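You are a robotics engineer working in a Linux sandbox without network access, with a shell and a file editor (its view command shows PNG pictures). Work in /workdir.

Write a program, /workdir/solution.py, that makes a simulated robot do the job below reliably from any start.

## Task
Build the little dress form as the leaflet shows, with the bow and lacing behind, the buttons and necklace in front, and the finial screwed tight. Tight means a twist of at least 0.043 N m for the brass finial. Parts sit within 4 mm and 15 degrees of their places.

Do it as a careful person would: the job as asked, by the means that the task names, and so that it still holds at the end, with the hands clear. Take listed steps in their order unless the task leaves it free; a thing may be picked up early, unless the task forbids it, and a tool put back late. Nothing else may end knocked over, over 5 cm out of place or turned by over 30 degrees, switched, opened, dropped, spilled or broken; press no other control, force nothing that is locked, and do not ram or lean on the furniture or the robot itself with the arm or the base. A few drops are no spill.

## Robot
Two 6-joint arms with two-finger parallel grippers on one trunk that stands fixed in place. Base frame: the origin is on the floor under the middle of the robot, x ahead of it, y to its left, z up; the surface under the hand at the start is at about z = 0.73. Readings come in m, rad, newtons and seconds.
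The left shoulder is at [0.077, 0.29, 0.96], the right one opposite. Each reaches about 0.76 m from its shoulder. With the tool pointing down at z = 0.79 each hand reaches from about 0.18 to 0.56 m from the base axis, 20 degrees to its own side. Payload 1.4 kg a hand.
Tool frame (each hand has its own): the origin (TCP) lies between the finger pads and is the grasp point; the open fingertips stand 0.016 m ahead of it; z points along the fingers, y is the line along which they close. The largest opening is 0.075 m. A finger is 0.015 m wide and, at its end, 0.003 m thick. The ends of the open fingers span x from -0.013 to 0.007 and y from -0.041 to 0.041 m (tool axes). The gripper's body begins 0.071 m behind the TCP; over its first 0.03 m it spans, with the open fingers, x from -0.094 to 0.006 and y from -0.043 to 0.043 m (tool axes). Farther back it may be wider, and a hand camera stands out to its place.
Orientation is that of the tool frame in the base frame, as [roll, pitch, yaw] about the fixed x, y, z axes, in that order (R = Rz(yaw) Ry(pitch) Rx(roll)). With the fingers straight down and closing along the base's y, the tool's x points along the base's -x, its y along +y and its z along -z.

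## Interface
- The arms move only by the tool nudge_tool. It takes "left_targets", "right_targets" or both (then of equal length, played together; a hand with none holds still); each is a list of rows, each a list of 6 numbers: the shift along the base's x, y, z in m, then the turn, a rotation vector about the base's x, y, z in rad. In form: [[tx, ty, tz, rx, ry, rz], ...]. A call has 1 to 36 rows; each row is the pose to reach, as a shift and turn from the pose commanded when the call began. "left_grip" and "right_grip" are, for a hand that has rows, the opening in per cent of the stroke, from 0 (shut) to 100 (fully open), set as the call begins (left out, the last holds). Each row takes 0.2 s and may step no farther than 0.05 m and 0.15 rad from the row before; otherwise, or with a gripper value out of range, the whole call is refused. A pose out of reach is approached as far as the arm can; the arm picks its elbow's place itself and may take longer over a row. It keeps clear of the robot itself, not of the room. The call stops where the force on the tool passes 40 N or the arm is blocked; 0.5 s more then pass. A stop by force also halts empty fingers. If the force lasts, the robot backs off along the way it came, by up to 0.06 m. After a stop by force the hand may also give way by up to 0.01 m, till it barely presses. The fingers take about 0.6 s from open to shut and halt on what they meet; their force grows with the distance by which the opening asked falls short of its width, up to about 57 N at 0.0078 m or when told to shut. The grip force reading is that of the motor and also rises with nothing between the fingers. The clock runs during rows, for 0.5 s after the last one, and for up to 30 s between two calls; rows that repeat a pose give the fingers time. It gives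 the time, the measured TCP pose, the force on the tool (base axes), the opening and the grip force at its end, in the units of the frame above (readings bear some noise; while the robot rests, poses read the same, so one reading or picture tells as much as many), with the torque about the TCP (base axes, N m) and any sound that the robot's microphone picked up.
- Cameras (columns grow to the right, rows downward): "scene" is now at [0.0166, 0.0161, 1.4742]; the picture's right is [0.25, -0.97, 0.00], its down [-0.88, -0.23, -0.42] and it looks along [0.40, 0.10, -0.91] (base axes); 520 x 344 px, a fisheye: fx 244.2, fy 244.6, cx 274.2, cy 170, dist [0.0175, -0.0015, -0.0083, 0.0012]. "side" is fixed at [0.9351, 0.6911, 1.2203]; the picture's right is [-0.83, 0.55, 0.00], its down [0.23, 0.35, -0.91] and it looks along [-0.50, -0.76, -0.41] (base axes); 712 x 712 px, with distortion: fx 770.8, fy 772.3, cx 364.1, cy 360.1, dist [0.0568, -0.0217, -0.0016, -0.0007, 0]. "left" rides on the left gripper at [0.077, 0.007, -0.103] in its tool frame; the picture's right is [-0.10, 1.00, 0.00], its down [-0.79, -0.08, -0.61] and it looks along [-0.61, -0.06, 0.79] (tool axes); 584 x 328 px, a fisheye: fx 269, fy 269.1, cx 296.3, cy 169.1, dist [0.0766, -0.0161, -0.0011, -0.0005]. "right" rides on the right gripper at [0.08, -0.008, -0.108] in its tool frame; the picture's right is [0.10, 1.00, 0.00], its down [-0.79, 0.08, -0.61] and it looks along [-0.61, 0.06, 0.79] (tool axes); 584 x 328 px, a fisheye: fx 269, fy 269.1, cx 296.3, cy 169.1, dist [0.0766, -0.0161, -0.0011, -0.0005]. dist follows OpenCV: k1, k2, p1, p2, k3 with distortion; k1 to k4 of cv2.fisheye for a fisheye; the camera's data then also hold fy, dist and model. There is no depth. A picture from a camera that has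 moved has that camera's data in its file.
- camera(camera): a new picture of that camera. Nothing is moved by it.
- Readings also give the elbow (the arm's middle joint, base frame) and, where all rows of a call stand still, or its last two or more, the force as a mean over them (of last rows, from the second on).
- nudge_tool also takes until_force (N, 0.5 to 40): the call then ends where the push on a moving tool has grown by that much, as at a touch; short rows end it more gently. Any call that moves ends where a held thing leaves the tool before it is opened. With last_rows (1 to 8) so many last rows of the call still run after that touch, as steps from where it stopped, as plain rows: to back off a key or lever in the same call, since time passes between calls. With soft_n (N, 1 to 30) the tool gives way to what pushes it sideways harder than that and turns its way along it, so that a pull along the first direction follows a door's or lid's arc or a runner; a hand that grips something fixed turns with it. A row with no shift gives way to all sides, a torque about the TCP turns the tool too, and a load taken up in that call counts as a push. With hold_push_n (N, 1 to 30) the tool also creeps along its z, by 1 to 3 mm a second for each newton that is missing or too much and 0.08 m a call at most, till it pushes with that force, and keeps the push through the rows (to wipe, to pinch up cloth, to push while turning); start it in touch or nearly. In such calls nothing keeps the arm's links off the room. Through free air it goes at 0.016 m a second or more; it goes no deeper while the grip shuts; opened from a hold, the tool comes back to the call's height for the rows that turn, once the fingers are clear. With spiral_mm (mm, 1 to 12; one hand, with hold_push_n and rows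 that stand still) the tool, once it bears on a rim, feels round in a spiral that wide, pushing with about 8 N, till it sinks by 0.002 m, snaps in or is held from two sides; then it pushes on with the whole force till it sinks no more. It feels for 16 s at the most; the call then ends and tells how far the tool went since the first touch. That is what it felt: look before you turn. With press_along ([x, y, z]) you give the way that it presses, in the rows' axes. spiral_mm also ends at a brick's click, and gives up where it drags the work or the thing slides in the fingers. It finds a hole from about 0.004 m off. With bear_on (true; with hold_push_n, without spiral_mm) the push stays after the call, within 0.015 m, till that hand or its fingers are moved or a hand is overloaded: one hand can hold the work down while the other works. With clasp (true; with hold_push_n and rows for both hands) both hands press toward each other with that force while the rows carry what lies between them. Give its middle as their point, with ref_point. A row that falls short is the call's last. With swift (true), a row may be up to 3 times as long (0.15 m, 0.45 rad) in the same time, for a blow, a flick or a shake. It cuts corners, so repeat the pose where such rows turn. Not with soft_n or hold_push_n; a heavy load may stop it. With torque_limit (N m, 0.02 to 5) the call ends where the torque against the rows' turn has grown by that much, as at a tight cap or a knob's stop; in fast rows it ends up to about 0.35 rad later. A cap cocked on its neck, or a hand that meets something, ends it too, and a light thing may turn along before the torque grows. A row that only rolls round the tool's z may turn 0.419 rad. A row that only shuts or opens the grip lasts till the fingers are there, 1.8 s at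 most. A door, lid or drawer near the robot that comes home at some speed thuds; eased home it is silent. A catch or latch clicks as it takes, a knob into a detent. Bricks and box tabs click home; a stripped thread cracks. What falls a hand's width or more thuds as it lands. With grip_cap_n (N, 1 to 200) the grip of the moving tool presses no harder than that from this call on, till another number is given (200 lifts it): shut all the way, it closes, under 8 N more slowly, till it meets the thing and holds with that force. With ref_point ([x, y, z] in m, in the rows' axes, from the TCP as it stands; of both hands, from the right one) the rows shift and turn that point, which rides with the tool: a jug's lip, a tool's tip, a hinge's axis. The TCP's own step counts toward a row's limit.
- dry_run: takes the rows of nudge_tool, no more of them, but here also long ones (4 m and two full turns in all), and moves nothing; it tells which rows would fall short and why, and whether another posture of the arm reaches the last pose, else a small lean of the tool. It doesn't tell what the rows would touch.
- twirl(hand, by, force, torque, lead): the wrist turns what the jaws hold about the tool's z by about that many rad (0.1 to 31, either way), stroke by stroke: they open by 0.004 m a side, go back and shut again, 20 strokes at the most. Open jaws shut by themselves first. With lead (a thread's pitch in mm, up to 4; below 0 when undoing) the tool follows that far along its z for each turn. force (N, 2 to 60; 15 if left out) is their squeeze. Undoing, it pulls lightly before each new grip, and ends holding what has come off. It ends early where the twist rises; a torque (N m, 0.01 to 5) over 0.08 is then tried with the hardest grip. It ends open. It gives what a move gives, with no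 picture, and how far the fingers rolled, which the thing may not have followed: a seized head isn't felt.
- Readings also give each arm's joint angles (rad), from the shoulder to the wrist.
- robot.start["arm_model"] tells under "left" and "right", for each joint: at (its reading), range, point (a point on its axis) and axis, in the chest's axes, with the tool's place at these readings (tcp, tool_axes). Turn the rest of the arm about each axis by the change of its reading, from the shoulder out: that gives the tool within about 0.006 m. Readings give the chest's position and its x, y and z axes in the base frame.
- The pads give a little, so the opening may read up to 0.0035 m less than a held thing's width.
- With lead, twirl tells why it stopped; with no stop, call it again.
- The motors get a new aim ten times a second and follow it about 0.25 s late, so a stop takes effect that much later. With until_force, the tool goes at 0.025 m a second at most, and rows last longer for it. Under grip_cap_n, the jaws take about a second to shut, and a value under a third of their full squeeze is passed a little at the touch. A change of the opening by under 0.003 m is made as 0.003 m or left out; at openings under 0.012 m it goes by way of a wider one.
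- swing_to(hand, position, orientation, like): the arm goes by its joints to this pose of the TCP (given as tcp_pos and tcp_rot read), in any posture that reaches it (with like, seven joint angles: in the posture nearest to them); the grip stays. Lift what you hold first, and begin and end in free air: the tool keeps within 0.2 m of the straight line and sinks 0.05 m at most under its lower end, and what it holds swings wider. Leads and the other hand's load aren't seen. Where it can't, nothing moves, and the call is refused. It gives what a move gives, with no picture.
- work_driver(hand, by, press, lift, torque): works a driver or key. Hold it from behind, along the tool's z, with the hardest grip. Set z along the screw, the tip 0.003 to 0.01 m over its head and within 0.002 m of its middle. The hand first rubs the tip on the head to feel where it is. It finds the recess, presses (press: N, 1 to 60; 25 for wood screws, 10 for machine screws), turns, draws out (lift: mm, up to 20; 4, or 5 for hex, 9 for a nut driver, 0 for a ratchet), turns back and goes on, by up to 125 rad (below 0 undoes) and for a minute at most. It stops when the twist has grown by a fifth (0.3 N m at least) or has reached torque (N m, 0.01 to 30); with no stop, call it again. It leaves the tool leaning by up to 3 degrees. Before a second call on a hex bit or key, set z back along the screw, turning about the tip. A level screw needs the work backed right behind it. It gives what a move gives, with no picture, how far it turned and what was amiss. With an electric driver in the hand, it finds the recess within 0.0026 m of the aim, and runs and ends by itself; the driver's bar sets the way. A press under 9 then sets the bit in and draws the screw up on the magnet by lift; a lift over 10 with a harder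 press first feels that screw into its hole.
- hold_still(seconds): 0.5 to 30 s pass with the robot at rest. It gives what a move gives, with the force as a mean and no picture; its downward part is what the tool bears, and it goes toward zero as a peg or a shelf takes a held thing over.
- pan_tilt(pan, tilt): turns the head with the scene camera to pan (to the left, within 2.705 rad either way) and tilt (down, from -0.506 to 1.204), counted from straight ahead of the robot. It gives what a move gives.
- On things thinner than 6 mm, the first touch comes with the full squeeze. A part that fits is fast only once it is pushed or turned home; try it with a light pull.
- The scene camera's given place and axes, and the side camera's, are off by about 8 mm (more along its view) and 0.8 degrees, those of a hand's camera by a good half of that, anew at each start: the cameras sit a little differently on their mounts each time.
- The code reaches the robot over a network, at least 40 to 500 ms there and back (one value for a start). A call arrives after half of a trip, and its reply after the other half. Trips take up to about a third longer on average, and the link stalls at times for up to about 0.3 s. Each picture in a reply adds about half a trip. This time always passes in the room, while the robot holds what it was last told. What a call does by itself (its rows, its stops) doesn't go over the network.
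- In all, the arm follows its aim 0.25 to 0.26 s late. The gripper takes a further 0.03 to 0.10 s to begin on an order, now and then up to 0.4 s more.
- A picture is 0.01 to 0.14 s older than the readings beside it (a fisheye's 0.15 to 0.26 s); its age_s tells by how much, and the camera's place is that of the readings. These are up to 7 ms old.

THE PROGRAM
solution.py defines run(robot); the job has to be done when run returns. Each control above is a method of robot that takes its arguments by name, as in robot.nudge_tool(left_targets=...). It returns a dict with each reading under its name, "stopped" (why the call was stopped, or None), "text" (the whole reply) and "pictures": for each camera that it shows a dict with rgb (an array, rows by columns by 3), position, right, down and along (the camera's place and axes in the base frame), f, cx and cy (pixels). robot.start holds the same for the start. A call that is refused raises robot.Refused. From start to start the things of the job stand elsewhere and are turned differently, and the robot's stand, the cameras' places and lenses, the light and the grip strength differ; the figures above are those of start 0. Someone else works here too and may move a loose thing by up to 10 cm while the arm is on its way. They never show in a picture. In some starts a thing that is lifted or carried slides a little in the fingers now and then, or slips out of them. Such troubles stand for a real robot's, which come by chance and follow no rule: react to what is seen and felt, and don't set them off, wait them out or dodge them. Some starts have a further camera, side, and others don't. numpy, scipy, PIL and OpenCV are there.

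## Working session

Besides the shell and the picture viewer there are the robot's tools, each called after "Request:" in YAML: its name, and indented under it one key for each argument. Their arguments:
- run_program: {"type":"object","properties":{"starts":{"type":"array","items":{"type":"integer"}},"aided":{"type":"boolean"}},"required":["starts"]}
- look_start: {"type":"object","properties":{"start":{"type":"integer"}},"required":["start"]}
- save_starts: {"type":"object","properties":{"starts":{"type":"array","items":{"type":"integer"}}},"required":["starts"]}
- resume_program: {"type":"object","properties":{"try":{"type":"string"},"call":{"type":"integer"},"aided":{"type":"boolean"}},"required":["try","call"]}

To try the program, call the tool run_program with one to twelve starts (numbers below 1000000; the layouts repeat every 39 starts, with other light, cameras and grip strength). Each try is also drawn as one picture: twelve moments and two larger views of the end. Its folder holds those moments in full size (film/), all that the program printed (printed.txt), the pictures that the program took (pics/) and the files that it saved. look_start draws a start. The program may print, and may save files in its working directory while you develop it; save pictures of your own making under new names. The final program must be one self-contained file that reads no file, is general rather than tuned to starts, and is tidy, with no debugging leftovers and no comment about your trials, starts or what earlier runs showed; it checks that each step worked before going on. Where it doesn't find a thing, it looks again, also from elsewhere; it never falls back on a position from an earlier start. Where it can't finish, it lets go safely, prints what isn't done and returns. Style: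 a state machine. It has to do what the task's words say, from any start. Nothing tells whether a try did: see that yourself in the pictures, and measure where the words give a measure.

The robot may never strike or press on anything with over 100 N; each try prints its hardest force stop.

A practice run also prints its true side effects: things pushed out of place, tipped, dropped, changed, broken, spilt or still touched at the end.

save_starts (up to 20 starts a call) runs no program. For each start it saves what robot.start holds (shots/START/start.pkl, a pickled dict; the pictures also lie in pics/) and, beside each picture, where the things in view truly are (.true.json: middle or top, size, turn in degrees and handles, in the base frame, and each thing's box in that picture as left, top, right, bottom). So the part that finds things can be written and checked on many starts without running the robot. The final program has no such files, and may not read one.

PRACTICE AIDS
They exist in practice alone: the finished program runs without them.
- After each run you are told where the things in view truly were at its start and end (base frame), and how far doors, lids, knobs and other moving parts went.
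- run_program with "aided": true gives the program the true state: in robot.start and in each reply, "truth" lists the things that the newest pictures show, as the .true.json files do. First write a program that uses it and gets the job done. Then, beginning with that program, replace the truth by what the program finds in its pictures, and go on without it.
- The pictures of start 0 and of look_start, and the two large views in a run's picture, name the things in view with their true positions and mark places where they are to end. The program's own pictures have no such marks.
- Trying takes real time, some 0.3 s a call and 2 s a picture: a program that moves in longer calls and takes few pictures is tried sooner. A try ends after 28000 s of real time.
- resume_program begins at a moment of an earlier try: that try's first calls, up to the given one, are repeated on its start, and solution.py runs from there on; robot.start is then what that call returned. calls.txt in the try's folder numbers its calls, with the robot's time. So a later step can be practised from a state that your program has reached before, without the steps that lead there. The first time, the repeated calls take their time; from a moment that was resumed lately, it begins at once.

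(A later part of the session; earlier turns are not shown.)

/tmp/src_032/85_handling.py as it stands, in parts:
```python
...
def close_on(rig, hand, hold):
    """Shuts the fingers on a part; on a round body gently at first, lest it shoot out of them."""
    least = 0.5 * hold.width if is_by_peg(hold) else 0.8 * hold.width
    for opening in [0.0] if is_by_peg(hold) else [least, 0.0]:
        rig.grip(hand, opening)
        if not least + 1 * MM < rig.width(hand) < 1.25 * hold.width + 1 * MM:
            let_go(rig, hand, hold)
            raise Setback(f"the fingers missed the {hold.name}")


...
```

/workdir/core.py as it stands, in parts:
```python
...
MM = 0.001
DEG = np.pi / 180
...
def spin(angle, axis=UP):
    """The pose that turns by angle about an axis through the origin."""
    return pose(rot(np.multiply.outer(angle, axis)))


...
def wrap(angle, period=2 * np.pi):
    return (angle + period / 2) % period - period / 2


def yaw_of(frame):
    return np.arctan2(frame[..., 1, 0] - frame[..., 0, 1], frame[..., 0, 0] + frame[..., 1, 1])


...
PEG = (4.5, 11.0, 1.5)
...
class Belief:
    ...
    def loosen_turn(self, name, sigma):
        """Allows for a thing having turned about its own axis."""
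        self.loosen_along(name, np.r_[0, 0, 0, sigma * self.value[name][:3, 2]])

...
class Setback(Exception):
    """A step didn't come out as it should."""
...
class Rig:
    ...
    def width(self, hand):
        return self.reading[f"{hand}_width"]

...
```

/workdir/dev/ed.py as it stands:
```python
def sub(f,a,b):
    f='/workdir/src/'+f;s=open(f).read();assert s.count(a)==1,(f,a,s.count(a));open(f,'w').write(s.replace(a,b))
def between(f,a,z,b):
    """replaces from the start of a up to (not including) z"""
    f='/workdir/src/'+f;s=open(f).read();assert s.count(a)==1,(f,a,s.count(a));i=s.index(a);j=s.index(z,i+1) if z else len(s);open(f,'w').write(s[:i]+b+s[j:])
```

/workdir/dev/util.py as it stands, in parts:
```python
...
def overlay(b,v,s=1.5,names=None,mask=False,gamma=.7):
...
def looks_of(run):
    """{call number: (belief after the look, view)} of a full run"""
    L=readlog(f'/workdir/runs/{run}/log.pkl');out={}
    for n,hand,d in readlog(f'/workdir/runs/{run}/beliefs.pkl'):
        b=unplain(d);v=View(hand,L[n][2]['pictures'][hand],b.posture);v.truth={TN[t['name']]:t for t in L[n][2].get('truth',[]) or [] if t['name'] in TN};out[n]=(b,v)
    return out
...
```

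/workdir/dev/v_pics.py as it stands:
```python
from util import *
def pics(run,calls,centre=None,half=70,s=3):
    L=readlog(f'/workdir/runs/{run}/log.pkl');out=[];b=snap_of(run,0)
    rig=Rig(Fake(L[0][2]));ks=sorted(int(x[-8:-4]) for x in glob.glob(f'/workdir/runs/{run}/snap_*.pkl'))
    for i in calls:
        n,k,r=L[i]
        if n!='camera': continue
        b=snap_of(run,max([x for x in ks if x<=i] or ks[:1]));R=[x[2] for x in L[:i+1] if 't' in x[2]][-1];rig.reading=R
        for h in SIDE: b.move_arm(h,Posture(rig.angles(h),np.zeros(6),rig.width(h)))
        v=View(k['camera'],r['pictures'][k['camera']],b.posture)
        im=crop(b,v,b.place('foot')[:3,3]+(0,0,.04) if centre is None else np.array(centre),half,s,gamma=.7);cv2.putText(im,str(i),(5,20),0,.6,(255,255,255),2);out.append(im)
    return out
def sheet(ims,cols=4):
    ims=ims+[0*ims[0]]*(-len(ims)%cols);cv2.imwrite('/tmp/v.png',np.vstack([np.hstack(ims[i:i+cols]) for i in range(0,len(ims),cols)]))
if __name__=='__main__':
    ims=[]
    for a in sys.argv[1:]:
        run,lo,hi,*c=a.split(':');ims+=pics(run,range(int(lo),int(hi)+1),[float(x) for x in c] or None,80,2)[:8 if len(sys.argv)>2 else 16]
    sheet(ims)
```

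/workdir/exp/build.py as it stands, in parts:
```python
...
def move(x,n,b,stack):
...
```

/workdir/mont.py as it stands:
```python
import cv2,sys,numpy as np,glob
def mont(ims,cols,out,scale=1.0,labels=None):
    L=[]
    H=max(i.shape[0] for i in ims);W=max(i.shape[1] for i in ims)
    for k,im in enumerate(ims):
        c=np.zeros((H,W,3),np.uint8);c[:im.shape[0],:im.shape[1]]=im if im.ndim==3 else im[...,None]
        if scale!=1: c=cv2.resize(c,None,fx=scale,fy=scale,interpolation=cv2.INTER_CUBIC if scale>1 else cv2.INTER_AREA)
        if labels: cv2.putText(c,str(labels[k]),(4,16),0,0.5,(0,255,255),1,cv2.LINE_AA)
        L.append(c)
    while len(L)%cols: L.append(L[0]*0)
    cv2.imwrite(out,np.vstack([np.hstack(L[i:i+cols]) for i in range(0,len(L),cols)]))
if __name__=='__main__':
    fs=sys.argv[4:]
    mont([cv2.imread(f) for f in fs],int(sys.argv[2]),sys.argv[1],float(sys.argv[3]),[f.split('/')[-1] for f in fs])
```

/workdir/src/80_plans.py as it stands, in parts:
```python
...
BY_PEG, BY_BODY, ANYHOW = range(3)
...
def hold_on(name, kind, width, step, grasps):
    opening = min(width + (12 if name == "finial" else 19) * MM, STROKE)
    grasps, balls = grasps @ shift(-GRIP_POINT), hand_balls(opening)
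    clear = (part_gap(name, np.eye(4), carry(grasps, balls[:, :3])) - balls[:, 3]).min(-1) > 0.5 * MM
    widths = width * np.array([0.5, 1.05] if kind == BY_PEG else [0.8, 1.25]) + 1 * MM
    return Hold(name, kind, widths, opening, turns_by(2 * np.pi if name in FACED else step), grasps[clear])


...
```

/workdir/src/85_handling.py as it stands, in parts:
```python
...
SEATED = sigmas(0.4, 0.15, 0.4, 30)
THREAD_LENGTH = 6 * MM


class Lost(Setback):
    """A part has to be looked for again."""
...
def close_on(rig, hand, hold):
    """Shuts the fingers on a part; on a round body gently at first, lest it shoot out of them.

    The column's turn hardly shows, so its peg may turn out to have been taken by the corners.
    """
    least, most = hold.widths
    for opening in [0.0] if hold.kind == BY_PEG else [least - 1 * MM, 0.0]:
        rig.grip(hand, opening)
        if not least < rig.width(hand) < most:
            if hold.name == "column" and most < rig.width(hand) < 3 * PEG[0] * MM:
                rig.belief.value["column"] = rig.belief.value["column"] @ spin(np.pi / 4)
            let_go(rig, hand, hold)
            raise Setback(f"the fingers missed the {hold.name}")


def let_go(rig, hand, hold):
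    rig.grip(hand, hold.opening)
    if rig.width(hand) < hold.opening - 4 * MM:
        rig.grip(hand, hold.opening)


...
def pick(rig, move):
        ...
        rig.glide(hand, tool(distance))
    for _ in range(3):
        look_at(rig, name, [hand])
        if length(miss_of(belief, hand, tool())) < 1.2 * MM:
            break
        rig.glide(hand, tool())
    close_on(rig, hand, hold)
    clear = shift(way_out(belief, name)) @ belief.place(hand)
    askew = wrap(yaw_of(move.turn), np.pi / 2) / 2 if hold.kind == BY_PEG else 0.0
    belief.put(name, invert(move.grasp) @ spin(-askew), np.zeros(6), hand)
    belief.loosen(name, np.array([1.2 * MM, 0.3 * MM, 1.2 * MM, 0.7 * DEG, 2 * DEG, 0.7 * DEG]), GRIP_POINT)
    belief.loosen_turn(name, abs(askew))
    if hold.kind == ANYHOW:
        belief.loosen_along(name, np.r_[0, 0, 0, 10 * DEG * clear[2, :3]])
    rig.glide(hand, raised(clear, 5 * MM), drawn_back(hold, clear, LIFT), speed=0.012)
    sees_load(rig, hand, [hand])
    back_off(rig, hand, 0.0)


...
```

Request:
run_program:
  starts: [151,117,121,122,127,130]
  aided: false

```text
start 151: the program ran to its end; ended at 817 s after 546 calls; force stops 0; side effects: none; picture: runs/036_start151/film.png
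truly, at the start (base frame, m): cast foot middle [0.363, -0.068, 0.752], turned -135.0 degrees; turned column middle [0.275, -0.013, 0.759], turned 88.0 degrees; large skirt hoop middle [0.551, 0.02, 0.755], turned -120.0 degrees; middle skirt hoop middle [0.279, -0.324, 0.755], turned -141.0 degrees; small skirt hoop middle [0.424, 0.084, 0.755], turned -105.0 degrees; hip block middle [0.224, -0.16, 0.758], turned -159.0 degrees; corset block middle [0.475, -0.115, 0.76], turned -160.0 degrees; bust block middle [0.544, 0.226, 0.761], turned 149.0 degrees; neck piece middle [0.328, -0.136, 0.752], turned 37.0 degrees; brass finial middle [0.326, 0.055, 0.748], turned -90.0 degrees; teal project board middle [0.384, -0.089, 0.734], turned -135.0 degrees; dress form leaflet middle [0.567, -0.322, 0.863], turned -134.0 degrees
truly, at the end (base frame, m): cast foot middle [0.364, -0.068, 0.752], turned -136.0 degrees; turned column middle [0.364, -0.068, 0.775], turned 40.0 degrees; large skirt hoop middle [0.364, -0.068, 0.801], turned 131.0 degrees; middle skirt hoop middle [0.364, -0.068, 0.823], turned -134.0 degrees; small skirt hoop middle [0.364, -0.067, 0.845], turned -134.0 degrees; hip block middle [0.368, -0.071, 0.87], turned -134.0 degrees; corset block middle [0.362, -0.066, 0.9], turned -137.0 degrees; bust block middle [0.362, -0.066, 0.933], turned -133.0 degrees; neck piece middle [0.365, -0.068, 0.958], turned 45.0 degrees; brass finial middle [0.365, -0.068, 0.973], turned -30.0 degrees; dress form leaflet middle [0.567, -0.322, 0.863], turned -134.0 degrees
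The dress form is built.

start 117: the program ran to its end; ended at 906 s after 649 calls; force stops 0; side effects: none; picture: runs/036_start117/film.png
truly, at the start (base frame, m): cast foot middle [0.509, -0.085, 0.752], turned -135.0 degrees; turned column middle [0.39, -0.062, 0.759], turned -11.0 degrees; large skirt hoop middle [0.697, 0.004, 0.755], turned -120.0 degrees; middle skirt hoop middle [0.428, -0.272, 0.755], turned -155.0 degrees; small skirt hoop middle [0.554, 0.12, 0.755], turned -47.0 degrees; hip block middle [0.337, -0.172, 0.758], turned 25.0 degrees; corset block middle [0.621, -0.132, 0.76], turned -160.0 degrees; bust block middle [0.725, 0.187, 0.761], turned 100.0 degrees; neck piece middle [0.45, -0.147, 0.752], turned -54.0 degrees; brass finial middle [0.441, 0.023, 0.748], turned -105.0 degrees; teal project board middle [0.53, -0.106, 0.734], turned -135.0 degrees
truly, at the end (base frame, m): cast foot middle [0.509, -0.085, 0.752], turned -135.0 degrees; turned column middle [0.509, -0.085, 0.775], turned -51.0 degrees; large skirt hoop middle [0.509, -0.085, 0.801], turned -138.0 degrees; middle skirt hoop middle [0.509, -0.085, 0.823], turned -133.0 degrees; small skirt hoop middle [0.509, -0.084, 0.845], turned -132.0 degrees; hip block middle [0.513, -0.088, 0.87], turned -132.0 degrees; corset block middle [0.508, -0.082, 0.9], turned -134.0 degrees; bust block middle [0.507, -0.082, 0.933], turned -132.0 degrees; neck piece middle [0.509, -0.084, 0.958], turned -45.0 degrees; brass finial middle [0.509, -0.084, 0.973], turned 44.0 degrees
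Setback: the fingers missed the bust.
Setback: the fingers missed the bust.
Setback: the neck isn't where it was expected.
The dress form is built.

start 121: the program ran to its end; ended at 802 s after 601 calls; force stops 0; side effects: none; picture: runs/036_start121/film.png
truly, at the start (base frame, m): cast foot middle [0.376, -0.06, 0.752], turned -135.0 degrees; turned column middle [0.27, -0.069, 0.759], turned -142.0 degrees; large skirt hoop middle [0.564, 0.028, 0.755], turned -120.0 degrees; middle skirt hoop middle [0.31, -0.234, 0.755], turned -43.0 degrees; small skirt hoop middle [0.406, 0.121, 0.755], turned -124.0 degrees; hip block middle [0.205, -0.148, 0.758], turned 25.0 degrees; corset block middle [0.489, -0.107, 0.76], turned -160.0 degrees; bust block middle [0.535, 0.21, 0.761], turned 113.0 degrees; neck piece middle [0.414, -0.216, 0.752], turned 136.0 degrees; brass finial middle [0.321, 0.11, 0.739], turned 42.0 degrees; teal project board middle [0.398, -0.081, 0.734], turned -135.0 degrees; dress form leaflet middle [0.641, -0.242, 0.863], turned -135.0 degrees
truly, at the end (base frame, m): cast foot middle [0.377, -0.06, 0.752], turned -135.0 degrees; turned column middle [0.376, -0.06, 0.775], turned -139.0 degrees; large skirt hoop middle [0.376, -0.06, 0.801], turned -137.0 degrees; middle skirt hoop middle [0.376, -0.061, 0.823], turned -44.0 degrees; small skirt hoop middle [0.376, -0.06, 0.845], turned -135.0 degrees; hip block middle [0.38, -0.064, 0.87], turned -133.0 degrees; corset block middle [0.374, -0.058, 0.9], turned -135.0 degrees; bust block middle [0.374, -0.058, 0.933], turned -132.0 degrees; neck piece middle [0.376, -0.06, 0.958], turned 135.0 degrees; brass finial middle [0.376, -0.06, 0.973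], turned -58.0 degrees
The dress form is built.

start 122: the program ran to its end; ended at 773 s after 518 calls; force stops 0; side effects: none; picture: runs/036_start122/film.png
truly, at the start (base frame, m): cast foot middle [0.474, -0.12, 0.752], turned -135.0 degrees; turned column middle [0.379, 0.007, 0.751], turned -127.0 degrees; large skirt hoop middle [0.661, -0.032, 0.755], turned -120.0 degrees; middle skirt hoop middle [0.407, -0.333, 0.755], turned 172.0 degrees; small skirt hoop middle [0.534, 0.032, 0.755], turned -105.0 degrees; hip block middle [0.302, -0.208, 0.758], turned 25.0 degrees; corset block middle [0.586, -0.167, 0.76], turned -160.0 degrees; bust block middle [0.58, 0.159, 0.761], turned -43.0 degrees; neck piece middle [0.513, -0.237, 0.752], turned -125.0 degrees; brass finial middle [0.46, -0.014, 0.75], turned -135.0 degrees; teal project board middle [0.495, -0.142, 0.734], turned -135.0 degrees; dress form leaflet middle [0.676, -0.352, 0.863], turned -135.0 degrees
truly, at the end (base frame, m): cast foot middle [0.474, -0.12, 0.752], turned -135.0 degrees; turned column middle [0.474, -0.12, 0.775], turned -139.0 degrees; large skirt hoop middle [0.474, -0.121, 0.801], turned 132.0 degrees; middle skirt hoop middle [0.474, -0.12, 0.823], turned 43.0 degrees; small skirt hoop middle [0.474, -0.12, 0.845], turned -135.0 degrees; hip block middle [0.478, -0.123, 0.87], turned -132.0 degrees; corset block middle [0.473, -0.118, 0.9], turned -132.0 degrees; bust block middle [0.473, -0.117, 0.933], turned -133.0 degrees; neck piece middle [0.476, -0.12, 0.958], turned -135.0 degrees; brass finial middle [0.476, -0.12, 0.973], turned -15.0 degrees
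The dress form is built.

start 127: the program ran to its end; ended at 811 s after 538 calls; force stops 0; side effects: none; picture: runs/036_start127/film.png
truly, at the start (base frame, m): cast foot middle [0.42, -0.05, 0.752], turned -90.0 degrees; turned column middle [0.261, -0.049, 0.751], turned 96.0 degrees; large skirt hoop middle [0.49, 0.145, 0.755], turned -75.0 degrees; middle skirt hoop middle [0.514, -0.248, 0.755], turned 163.0 degrees; small skirt hoop middle [0.296, 0.074, 0.755], turned 77.0 degrees; hip block middle [0.346, -0.151, 0.758], turned 95.0 degrees; corset block middle [0.532, -0.004, 0.76], turned -115.0 degrees; bust block middle [0.269, 0.178, 0.757], turned 80.0 degrees; neck piece middle [0.57, -0.148, 0.752], turned -169.0 degrees; brass finial middle [0.295, -0.008, 0.748], turned 5.0 degrees; teal project board middle [0.45, -0.05, 0.734], turned -90.0 degrees; dress form leaflet middle [0.727, -0.024, 0.863], turned -89.0 degrees
truly, at the end (base frame, m): cast foot middle [0.42, -0.05, 0.752], turned -90.0 degrees; turned column middle [0.42, -0.05, 0.775], turned -1.0 degrees; large skirt hoop middle [0.419, -0.05, 0.801], turned 179.0 degrees; middle skirt hoop middle [0.419, -0.051, 0.823], turned -179.0 degrees; small skirt hoop middle [0.419, -0.051, 0.845], turned 2.0 degrees; hip block middle [0.424, -0.051, 0.87], turned -88.0 degrees; corset block middle [0.416, -0.051, 0.9], turned -90.0 degrees; bust block middle [0.416, -0.052, 0.933], turned -88.0 degrees; neck piece middle [0.419, -0.051, 0.958], turned 180.0 degrees; brass finial middle [0.419, -0.051, 0.973], turned 142.0 degrees
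The dress form is built.

start 130: the program ran to its end; ended at 807 s after 554 calls; force stops 0; side effects: none; picture: runs/036_start130/film.png
truly, at the start (base frame, m): cast foot middle [0.474, -0.12, 0.752], turned -135.0 degrees; turned column middle [0.331, -0.167, 0.759], turned -79.0 degrees; large skirt hoop middle [0.661, -0.032, 0.755], turned -120.0 degrees; middle skirt hoop middle [0.392, -0.308, 0.755], turned -155.0 degrees; small skirt hoop middle [0.534, 0.032, 0.755], turned -105.0 degrees; hip block middle [0.393, -0.052, 0.758], turned -124.0 degrees; corset block middle [0.586, -0.167, 0.76], turned -160.0 degrees; bust block middle [0.595, 0.121, 0.761], turned -24.0 degrees; neck piece middle [0.513, -0.237, 0.752], turned -125.0 degrees; brass finial middle [0.444, 0.076, 0.739], turned 34.0 degrees; teal project board middle [0.495, -0.142, 0.734], turned -135.0 degrees; dress form leaflet middle [0.686, -0.332, 0.863], turned -135.0 degrees
truly, at the end (base frame, m): cast foot middle [0.474, -0.12, 0.752], turned -135.0 degrees; turned column middle [0.474, -0.12, 0.775], turned -48.0 degrees; large skirt hoop middle [0.474, -0.121, 0.801], turned 134.0 degrees; middle skirt hoop middle [0.474, -0.121, 0.823], turned 136.0 degrees; small skirt hoop middle [0.474, -0.121, 0.845], turned -132.0 degrees; hip block middle [0.477, -0.124, 0.87], turned -133.0 degrees; corset block middle [0.471, -0.119, 0.9], turned -137.0 degrees; bust block middle [0.471, -0.118, 0.933], turned -133.0 degrees; neck piece middle [0.473, -0.121, 0.958], turned -136.0 degrees; brass finial middle [0.473, -0.121, 0.973], turned -90.0 degrees
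Setback: the column doesn't go on.
The dress form is built.
```

```bash
cd /workdir; n=$(grep -n "missed the bust" runs/036_start117/notes.txt | head -1 | cut -d: -f1); sed -n "$((n-13)),$((n+52))p" runs/036_start117/notes.txt | cut -c1-170;  n=$(grep -n "column doesn't" runs/036_start130/notes.txt | head -1 | cut -d: -f1); echo; sed -n "$((n-26)),$((n+22))p" runs/036_start130/notes.txt | cut -c1-170
```

```text
[62 t104 c24] grip r 41 -> 41.6
[63 t106 c24] glide r miss [-0.   0.  -1.4] [-0.   0.1  0.2]
[64 t106 c25] look r rig:0.97/0.89/108 boa:0.19/0.06/86 nec:0.99/0.88/94 || 
[64 t106 c25] STATE decide 
[64 t106 c25] STATE fetch bust left ease 0.02 tilt 62 skew 30 spot [ 323.4 -268. ] lean 0
[65 t112 c25] travel l off [ 0.1 -0.4  0.7 -0.4  0.3  0.2]
[66 t112 c26] look l lef:0.99/0.90/107 boa:0.09/0.02/92 bus:0.79/0.45/85 || 
[67 t114 c26] glide l miss [-0.4  0.7 -0.6] [-0.   0.  -0.4]
[68 t114 c26] look l lef:0.99/0.91/107 boa:0.15/0.03/89 bus:0.93/0.71/121 || 
[69 t116 c26] glide l miss [-0.8  0.1 -0.3] [-0.1  0.2 -0.1]
[70 t116 c26] look l lef:0.99/0.92/107 boa:0.21/0.07/96 bus:0.92/0.73/126 || 
[71 t117 c26] grip l 0 -> 11.2
[72 t119 c26] grip l 28 -> 28.0
[72 t119 c26] STATE recover the fingers missed the bust @close_on:2147 < pick:2190 < fetch:2726 < g:2869
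[73 t121 c26] glide l miss [-0.6  0.  -2.4] [0.  0.2 0. ]
[74 t125 c26] travel l off [ 0.  -0.1  0.4 -0.3 -0.  -0. ]
[75 t129 c26] travel r off [ 0.1  0.1  0.2 -0.5  0.4  0.4]
[75 t129 c26] STATE decide 
[75 t129 c27] STATE fetch bust left ease 0.01 tilt 60 skew 30 spot [ 323.1 -301.6] lean 0
[76 t134 c27] travel l off [ 0.  -0.3  0.1  0.5  0.2  0. ]
[77 t134 c27] look l lef:0.99/0.93/107 boa:0.15/0.04/96 bus:0.87/0.59/82 || 
[78 t136 c27] glide l miss [-0.2 -0.8 -0.3] [ 0.1 -0.   0.4]
[79 t136 c27] look l lef:0.99/0.93/107 boa:0.16/0.04/90 bus:0.91/0.69/123 || 
[80 t138 c27] glide l miss [-0.3 -0.3 -0.5] [ 0.  -0.1 -0.2]
[81 t138 c28] look l lef:0.99/0.94/107 boa:0.24/0.09/97 bus:0.93/0.70/118 || 
[82 t139 c28] glide l miss [ 0.7 -0.5 -0.2] [ 0.  -0.1  0. ]
[83 t139 c28] look l lef:0.99/0.92/107 boa:0.19/0.07/98 bus:0.93/0.71/120 || 
[84 t141 c28] grip l 0 -> 11.2
[85 t142 c28] grip l 28 -> 28.0
[85 t142 c28] STATE recover the fingers missed the bust @close_on:2147 < pick:2190 < fetch:2726 < g:2869
[86 t144 c28] glide l miss [ 0.8  0.  -0.5] [ 0. -0.  0.]
[87 t148 c28] travel l off [ 0.2 -0.1  0.1 -0.1 -0.3  0.1]
[87 t148 c28] STATE decide 
[87 t148 c28] STATE fetch bust left ease 0.00 tilt 62 skew 30 spot [ 306.8 -243.3] lean 0
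[88 t154 c28] travel l off [-0.1 -0.1  0.   0.1  0.2  0.3]
[89 t154 c29] look l lef:0.99/0.93/107 boa:0.12/0.03/91 bus:0.82/0.53/86 || 
[90 t156 c29] glide l miss [-0.9 -0.8 -0.4] [-0.1  0.1 -0.1]
[91 t156 c29] look l lef:0.99/0.93/107 boa:0.16/0.05/88 bus:0.92/0.72/121 || 
[92 t157 c29] glide l miss [-0.  -0.3  1.7] [-0.2  0.  -0.1]
[93 t157 c29] look l lef:0.99/0.93/107 boa:0.20/0.08/94 bus:0.92/0.75/119 || 
[94 t159 c29] glide l miss [ 0.4 -0.7  0.5] [ 0.1 -0.1  0.2]
[95 t159 c29] look l lef:0.99/0.91/107 boa:0.16/0.08/92 bus:0.89/0.72/115 || 
[96 t160 c29] glide l miss [0.3 0.2 1. ] [ 0.  -0.3  0.1]
[97 t160 c30] look l lef:0.99/0.91/107 boa:0.15/0.06/95 bus:0.90/0.72/125 || 
[98 t161 c30] glide l miss [0.9 1.2 0.3] [ 0.2  0.1 -0. ]
[99 t162 c30] grip l 0 -> 8.0
[100 t164 c30] glide l miss [-1.6  0.  -5.6] [ 0.   0.9 -0. ]
[101 t164 c30] look l boa:0.07/0.02/83 bus:0.75/0.42/90 || 
[101 t164 c30] STATE stage 
[102 t171 c30] travel l off [-0.2  0.4  0.3  0.2 -0.5  0. ]
[103 t171 c30] look l boa:0.17/0.04/72 bus:0.82/0.61/93 || 
[104 t173 c30] glide l miss [-0.6 -0.3  1.5] [ 0.4 -0.1 -0.3]
[105 t173 c30] look l boa:0.15/0.10/69 bus:0.87/0.67/91 || 
[106 t174 c30] glide l miss [ 1.  -0.8  1.9] [-0.5 -0.2  0.4]
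[107 t175 c30] grip l 28 -> 28.0
[108 t177 c30] glide l miss [ 0.  -0.9 -1.2] [-0.5 -0.  -0.2]
[109 t177 c31] look l lef:0.97/0.87/107 boa:0.21/0.07/78 bus:0.82/0.57/81 || 
[109 t177 c31] STATE decide 
[109 t177 c32] STATE fetch hip right ease 1.00 tilt 30 skew 0 spot [ 370.2 -368.6] lean 0
[110 t185 c32] travel l off [ 0.2 -0.8  0.3 -0.3 -0.3  0.6]
[111 t189 c33] travel r off [ 0.  -0.4  0.3  0.  -0.1 -0.3]
[112 t189 c33] look r rig:0.97/0.88/107 boa:0.54/0.37/105 hip:0.92/0.58/131 || 
[113 t191 c33] glide r miss [0.4 0.5 1.4] [ 0.  -0.   0.3]
[114 t191 c33] look r rig:0.98/0.87/107 boa:0.52/0.32/103 hip:0.89/0.53/137 || 
[115 t192 c33] glide r miss [1.2 0.1 0.5] [ 0.  -0.2 -0.2]
[116 t192 c33] look r rig:0.98/0.87/107 boa:0.48/0.19/102 hip:0.86/0.56/127 || 

[54 t100 c20] glide l miss [-1.2  0.9 -0.9] [-0.   0.1  0. ]
[55 t100 c20] look l lef:0.99/0.94/108 boa:0.75/0.54/96 col:0.96/0.77/137 || 
[56 t101 c20] glide l miss [-0.2 -0.3  0.5] [0.1 0.1 0. ]
[57 t101 c20] look l lef:0.98/0.93/108 boa:0.80/0.57/99 col:0.98/0.80/144 || 
[58 t102 c20] glide l miss [ 0.  -0.5 -0.5] [-0.1 -0.1 -0.1]
[59 t103 c20] grip l 0 -> 7.8
[60 t105 c20] glide l miss [ 0.1  0.8 -1.4] [0.2 0.1 0.1]
[61 t105 c21] look l boa:0.96/0.82/99 col:0.97/0.77/114 || 
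[61 t105 c21] STATE fit 
[62 t108 c21] travel l off [-0.  -0.2  0.1 -0.4 -0.  -0.4]
[63 t112 c21] travel r off [-0.2 -0.4  0.   0.3 -0.   0. ]
[63 t112 c21] watch True
[64 t112 c21] look l boa:0.97/0.90/84 col:0.97/0.78/113 || 
[65 t112 c21] look r rig:0.99/0.95/109 boa:0.51/0.20/103 col:0.86/0.68/60 || 
[66 t114 c21] glide l miss [-0.6  2.  -2. ] [0.7 0.3 0.2]
[67 t114 c21] look l boa:0.89/0.79/82 col:0.96/0.77/114 || 
[68 t114 c22] look r rig:0.99/0.95/109 boa:0.55/0.23/95 col:0.96/0.73/61 || 
[69 t116 c22] glide l miss [-0.3  0.7 -1.6] [0.2 0.3 0.3]
[70 t116 c22] look l boa:0.90/0.79/83 col:0.96/0.76/115 || 
[71 t116 c22] look r rig:0.99/0.95/109 boa:0.56/0.24/94 col:0.89/0.67/59 || 
[72 t118 c22] glide l miss [ 0.1 -0.4  0.2] [-0.1 -0.1 -0. ]
[73 t118 c22] look l boa:0.87/0.78/81 col:0.94/0.75/115 || 
[74 t118 c23] look r rig:0.99/0.95/109 boa:0.56/0.24/94 col:0.89/0.71/58 || 
[75 t120 c23] glide l miss [ 0.2 -1.2  2.6] [-0.1  0.1 -0.2]
[76 t121 c23] glide l miss [-0.3 -1.   2.1] [-0.2 -0.3  0.1]
[77 t123 c23] glide l miss [-0.3 -0.2  5.1] [-0.3 -0.2  0.1]
[77 t123 c23] STATE recover the column doesn't go on @lower:2344 < fit:2352 < fit:2750 < g:2869
[78 t125 c23] glide l miss [-0.6  0.7 -3.4] [ 0.1  0.1 -0.1]
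[79 t128 c23] travel r off [ 0.   0.   0.  -0.2 -0.3 -0.1]
[79 t128 c23] STATE decide 
[79 t128 c23] STATE fit 
[80 t129 c23] travel l off [ 0.  -0.6  1.6 -1.2  0.   0.1]
[81 t133 c23] travel r off [-0.4 -0.4  0.1  0.7  0.  -0.4]
[81 t133 c23] watch True
[82 t133 c23] look l boa:0.96/0.88/82 col:0.96/0.76/114 || 
[83 t133 c23] look r rig:1.00/0.96/109 boa:0.42/0.17/78 col:0.90/0.82/51 || 
[84 t136 c23] glide l miss [ 0.6  0.9 -0.6] [ 0.1 -0.1  0.1]
[85 t136 c24] look l boa:0.90/0.75/88 col:0.96/0.74/114 || 
[86 t136 c24] look r rig:0.99/0.95/109 boa:0.46/0.19/69 col:0.98/0.81/56 || 
[87 t138 c24] glide l miss [-0.7  1.4 -2.8] [ 0.4  0.2 -0.3]
[88 t138 c24] look l boa:0.84/0.72/89 col:0.96/0.76/115 || 
[89 t138 c24] look r rig:0.99/0.94/109 boa:0.45/0.19/69 col:0.96/0.82/58 || 
[90 t140 c24] glide l miss [ 0.6 -0.4 -0.8] [ 0. -0.  0.]
[91 t140 c24] look l boa:0.80/0.69/88 col:0.95/0.74/116 || 
[92 t140 c25] look r rig:0.97/0.92/109 boa:0.47/0.20/69 col:0.97/0.76/53 || 
[93 t141 c25] glide l miss [ 0.3 -0.6  1. ] [-0.2 -0.   0.1]
[94 t141 c25] look l boa:0.82/0.71/87 col:0.96/0.76/114 || 
[95 t141 c25] look r rig:0.97/0.92/109 boa:0.48/0.21/70 col:0.98/0.81/54 || 
[96 t144 c25] glide l miss [-0.3 -0.1  2.2] [-0.2 -0.1  0.1]
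```

```bash
cd /workdir/dev && export OMP_NUM_THREADS=1 OPENBLAS_NUM_THREADS=1 && head -45 ../runs/036_start117/notes.txt | cut -c1-150 | grep -v "travel\|glide"; for r in ../runs/03[356]*; do echo -n "$r "; grep calibrate $r/notes.txt | head -1 | awk '{printf "%.2f ", $NF}'; grep -o "boa:[0-9.]*" $r/notes.txt | cut -d: -f2 | awk '{s+=$1;n++;if($1<.5)k++} END{printf "%.2f %.2f\n", s/n,k/n}'; done; python3 - <<'EOF'
from util import *
Lk=looks_of('036_start117');ks=[k for k in Lk if k in (31,33,64,66,103,112)] ;ks=(ks+sorted(Lk)[:2])[:6];print(ks)
ims=[overlay(*Lk[n],s=1.15) for n in ks]
from v_pics import sheet
sheet(ims,2)
EOF
```

```text
[0 t0 c1] STATE find_board 
[4 t6 c1] grip l 75 -> 74.9
[6 t9 c1] grip r 75 -> 74.9
[7 t9 c1] STATE survey 
[28 t43 c5] calibrate 0.7826390986430337
[28 t43 c16] found foo:0.87 col:0.76 lar:0.66 mid:0.75 sma:0.64 hip:0.66 cor:0.64 bus:0.74 nec:0.75 fin:0.56
[28 t43 c18] STATE decide 
[28 t43 c19] STATE fetch finial right ease 0.15 tilt 45 skew 0 spot [ 282.  -387.4] lean 21
[30 t64 c19] look r rig:0.99/0.89/106 boa:0.40/0.28/60 fin:0.77/0.44/72 || 
[32 t66 c20] look r rig:0.97/0.86/106 boa:0.42/0.29/62 fin:0.76/0.42/76 || 
[34 t68 c20] look r rig:0.97/0.86/107 boa:0.38/0.25/59 fin:0.84/0.49/76 || 
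[35 t69 c20] grip r 14 -> 17.1
[36 t70 c20] grip r 0 -> 16.8
[38 t72 c20] look r boa:0.47/0.35/63 fin:0.88/0.60/44 || 
[38 t72 c20] STATE stage 
[40 t77 c20] look r boa:1.00/0.97/85 fin:0.84/0.59/43 || 
[42 t78 c20] look r boa:0.98/0.96/81 fin:0.84/0.64/42 || 
[44 t81 c20] grip r 30 -> 29.7
[46 t83 c20] look r rig:0.90/0.71/107 boa:1.00/0.99/85 fin:0.90/0.59/62 || 
[46 t83 c20] STATE decide 
[46 t83 c23] STATE fetch neck right ease 0.89 tilt 30 skew -15 spot [ 513.9 -227.9] lean 0
[48 t90 c23] look r rig:0.97/0.90/108 boa:0.58/0.34/89 nec:0.98/0.87/94 || 
../runs/033_start14 0.91 0.72 0.13
../runs/033_start15 0.93 0.75 0.08
../runs/033_start16 0.98 0.82 0.02
../runs/033_start18 0.96 0.65 0.23
../runs/033_start20 0.94 0.86 0.03
../runs/033_start8 0.94 0.80 0.05
../runs/035_start109 0.93 0.84 0.06
../runs/035_start111 0.92 0.84 0.04
../runs/035_start112 0.96 0.83 0.03
../runs/035_start113 0.95 0.83 0.04
../runs/035_start114 0.89 0.77 0.11
../runs/035_start116 0.97 0.85 0.03
../runs/036_start117 0.78 0.49 0.60
../runs/036_start121 0.95 0.74 0.11
../runs/036_start122 0.96 0.80 0.09
../runs/036_start127 0.94 0.84 0.07
../runs/036_start130 0.95 0.71 0.31
../runs/036_start151 0.89 0.68 0.23
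[64, 66, 103, 112, 30, 32]
```

View /tmp/v.png

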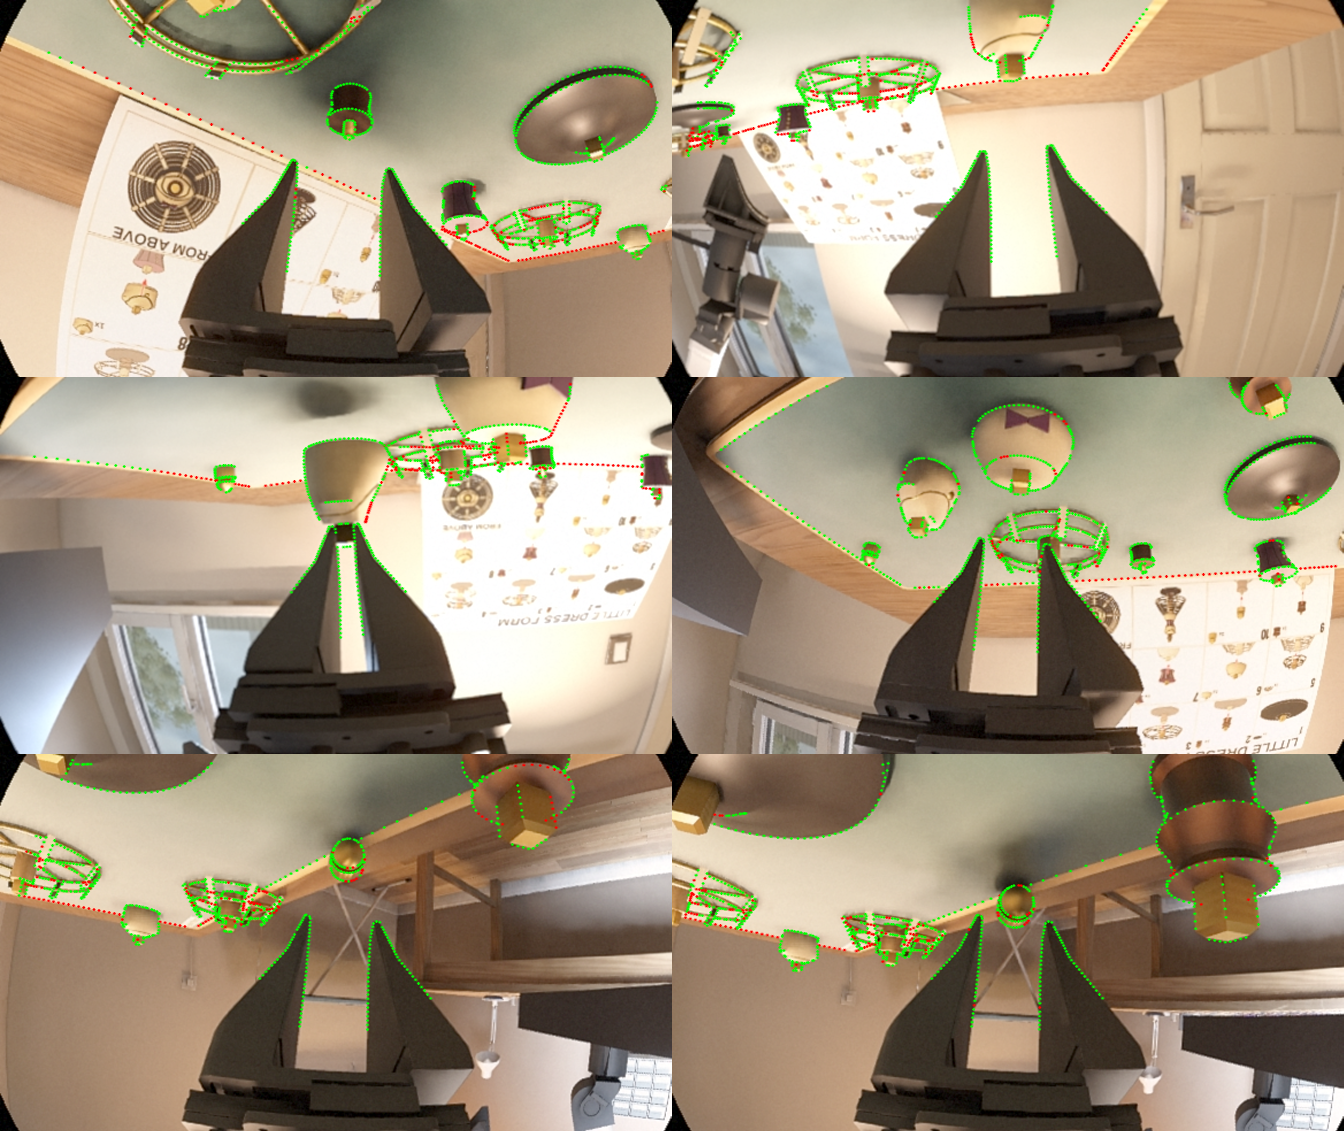

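```bash
cd /workdir/dev && export OMP_NUM_THREADS=1 OPENBLAS_NUM_THREADS=1 && python3 - <<'EOF'
from ed import *
sub('80_plans.py','''    widths = width * np.array([0.5, 1.05] if kind == BY_PEG else [0.8, 1.25]) + 1 * MM
''','''    widths = width * np.array([0.5 if kind == BY_PEG else 0.8, 1.25]) + 1 * MM
''')
sub('85_handling.py','''            if hold.name == "column" and most < rig.width(hand) < 3 * PEG[0] * MM:
                rig.belief.value["column"] = rig.belief.value["column"] @ spin(np.pi / 4)
''','')
sub('85_handling.py','''    """Shuts the fingers on a part; on a round body gently at first, lest it shoot out of them.

    The column's turn hardly shows, so its peg may turn out to have been taken by the corners.
    """
''','''    """Shuts the fingers on a part; on a round body gently at first, lest it shoot out of them."""
''')
sub('85_handling.py','''def let_go(rig, hand, hold):''','''def peg_skew(rig, move):
    """How far askew the peg has stayed in the shut fingers, by their width.

    The column's turn hardly shows, so its peg may prove to have been taken by the corners.
    """
    planned, name = wrap(yaw_of(move.turn), np.pi / 2), move.hold.name
    felt = np.arcsin(np.clip((rig.width(move.hand) / PEG_READING) ** 2 - 1, 0, 1)) / 2
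    if name == "column" and felt > abs(planned) + 15 * DEG:
        let_go(rig, move.hand, move.hold)
        rig.belief.value[name] = rig.belief.value[name] @ spin(np.pi / 4)
        raise Setback("the column is turned otherwise than was thought")
    return np.clip(planned, -felt, felt)


def let_go(rig, hand, hold):''')
sub('85_handling.py','''    askew = wrap(yaw_of(move.turn), np.pi / 2) / 2 if hold.kind == BY_PEG else 0.0
''','''    askew = peg_skew(rig, move) if hold.kind == BY_PEG else 0.0
''')
sub('85_handling.py','belief.loosen_turn(name, abs(askew))','belief.loosen_turn(name, abs(askew) / 3)')
sub('85_handling.py','THREAD_LENGTH = 6 * MM\n','THREAD_LENGTH = 6 * MM\n# What the fingers read when they are shut squarely on a peg.\nPEG_READING = 8.1 * MM\n')
EOF
bash build.sh x_full.py; grep -h -A12 "skew -\?[123]0 " ../runs/0[23]*/notes.txt | grep "skew\|grip . 0" | grep -A1 "fetch \(bust\|hip\|corset\|column\|large\|small\|middle\).*skew -\?[123]0" | cut -c1-120
```

```text
[69 t136 c48] STATE fetch bust left ease 0.17 tilt 55 skew -10 spot [ 265.3 -211.9] lean 0
[81 t153 c49] grip l 0 -> 7.9
[153 t264 c66] STATE fetch large hoop left ease 0.14 tilt 55 skew 10 seat
[161 t279 c67] grip l 0 -> 7.9
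--
[200 t356 c78] STATE fetch hip right ease 0.17 tilt 20 skew 10 seat
[205 t366 c79] STATE fetch hip right ease 0.22 tilt 14 skew 0 seat
--
[54 t98 c28] STATE fetch large hoop right ease 0.07 tilt 50 skew -20 seat
[60 t114 c31] STATE fetch large hoop right ease 0.07 tilt 50 skew -20 seat
[67 t122 c32] grip r 0 -> 8.1
--
[86 t156 c33] STATE fetch bust left ease 0.06 tilt 55 skew 20 spot [ 318.4 -253.6] lean 0
[97 t171 c35] grip l 0 -> 8.0
[174 t312 c56] STATE fetch large hoop left ease 0.13 tilt 55 skew 10 seat
[183 t325 c57] grip l 0 -> 8.0
[88 t159 c34] STATE fetch large hoop right ease 0.07 tilt 45 skew -20 seat
[98 t181 c35] grip r 0 -> 8.0
[224 t320 c57] STATE fetch bust left ease 0.25 tilt 35 skew -10 seat
[233 t333 c59] grip l 0 -> 8.2
--
[226 t318 c57] STATE fetch bust left ease 0.16 tilt 25 skew 10 seat
[237 t331 c58] grip l 0 -> 7.9
--
[238 t332 c62] STATE fetch bust left ease 0.16 tilt 25 skew 10 seat
[250 t346 c64] grip l 0 -> 7.9
--
[161 t285 c69] STATE fetch large hoop right ease 0.03 tilt 56 skew -20 seat
[169 t302 c71] grip r 0 -> 8.0
--
[241 t403 c70] STATE fetch bust left ease 0.28 tilt 35 skew -10 seat
[250 t418 c72] grip l 0 -> 8.1
[267 t453 c79] STATE fetch bust left ease 0.29 tilt 35 skew -10 seat
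[274 t470 c80] grip l 0 -> 8.1
--
[64 t106 c25] STATE fetch bust left ease 0.02 tilt 62 skew 30 spot [ 323.4 -268. ] lean 0
[71 t117 c26] grip l 0 -> 11.2
[75 t129 c27] STATE fetch bust left ease 0.01 tilt 60 skew 30 spot [ 323.1 -301.6] lean 0
[84 t141 c28] grip l 0 -> 11.2
[87 t148 c28] STATE fetch bust left ease 0.00 tilt 62 skew 30 spot [ 306.8 -243.3] lean 0
[99 t162 c30] grip l 0 -> 8.0
[158 t240 c39] STATE fetch large hoop left ease 0.16 tilt 56 skew 10 seat
[165 t248 c40] grip l 0 -> 8.0
--
[56 t94 c21] STATE fetch large hoop right ease 0.07 tilt 50 skew -20 seat
[183 t291 c54] STATE fetch hip right ease 0.17 tilt 20 skew 10 seat
[195 t304 c56] grip r 0 -> 8.0
--
[102 t149 c26] STATE fetch large hoop right ease 0.07 tilt 45 skew -20 seat
[114 t167 c27] grip r 0 -> 8.0
```

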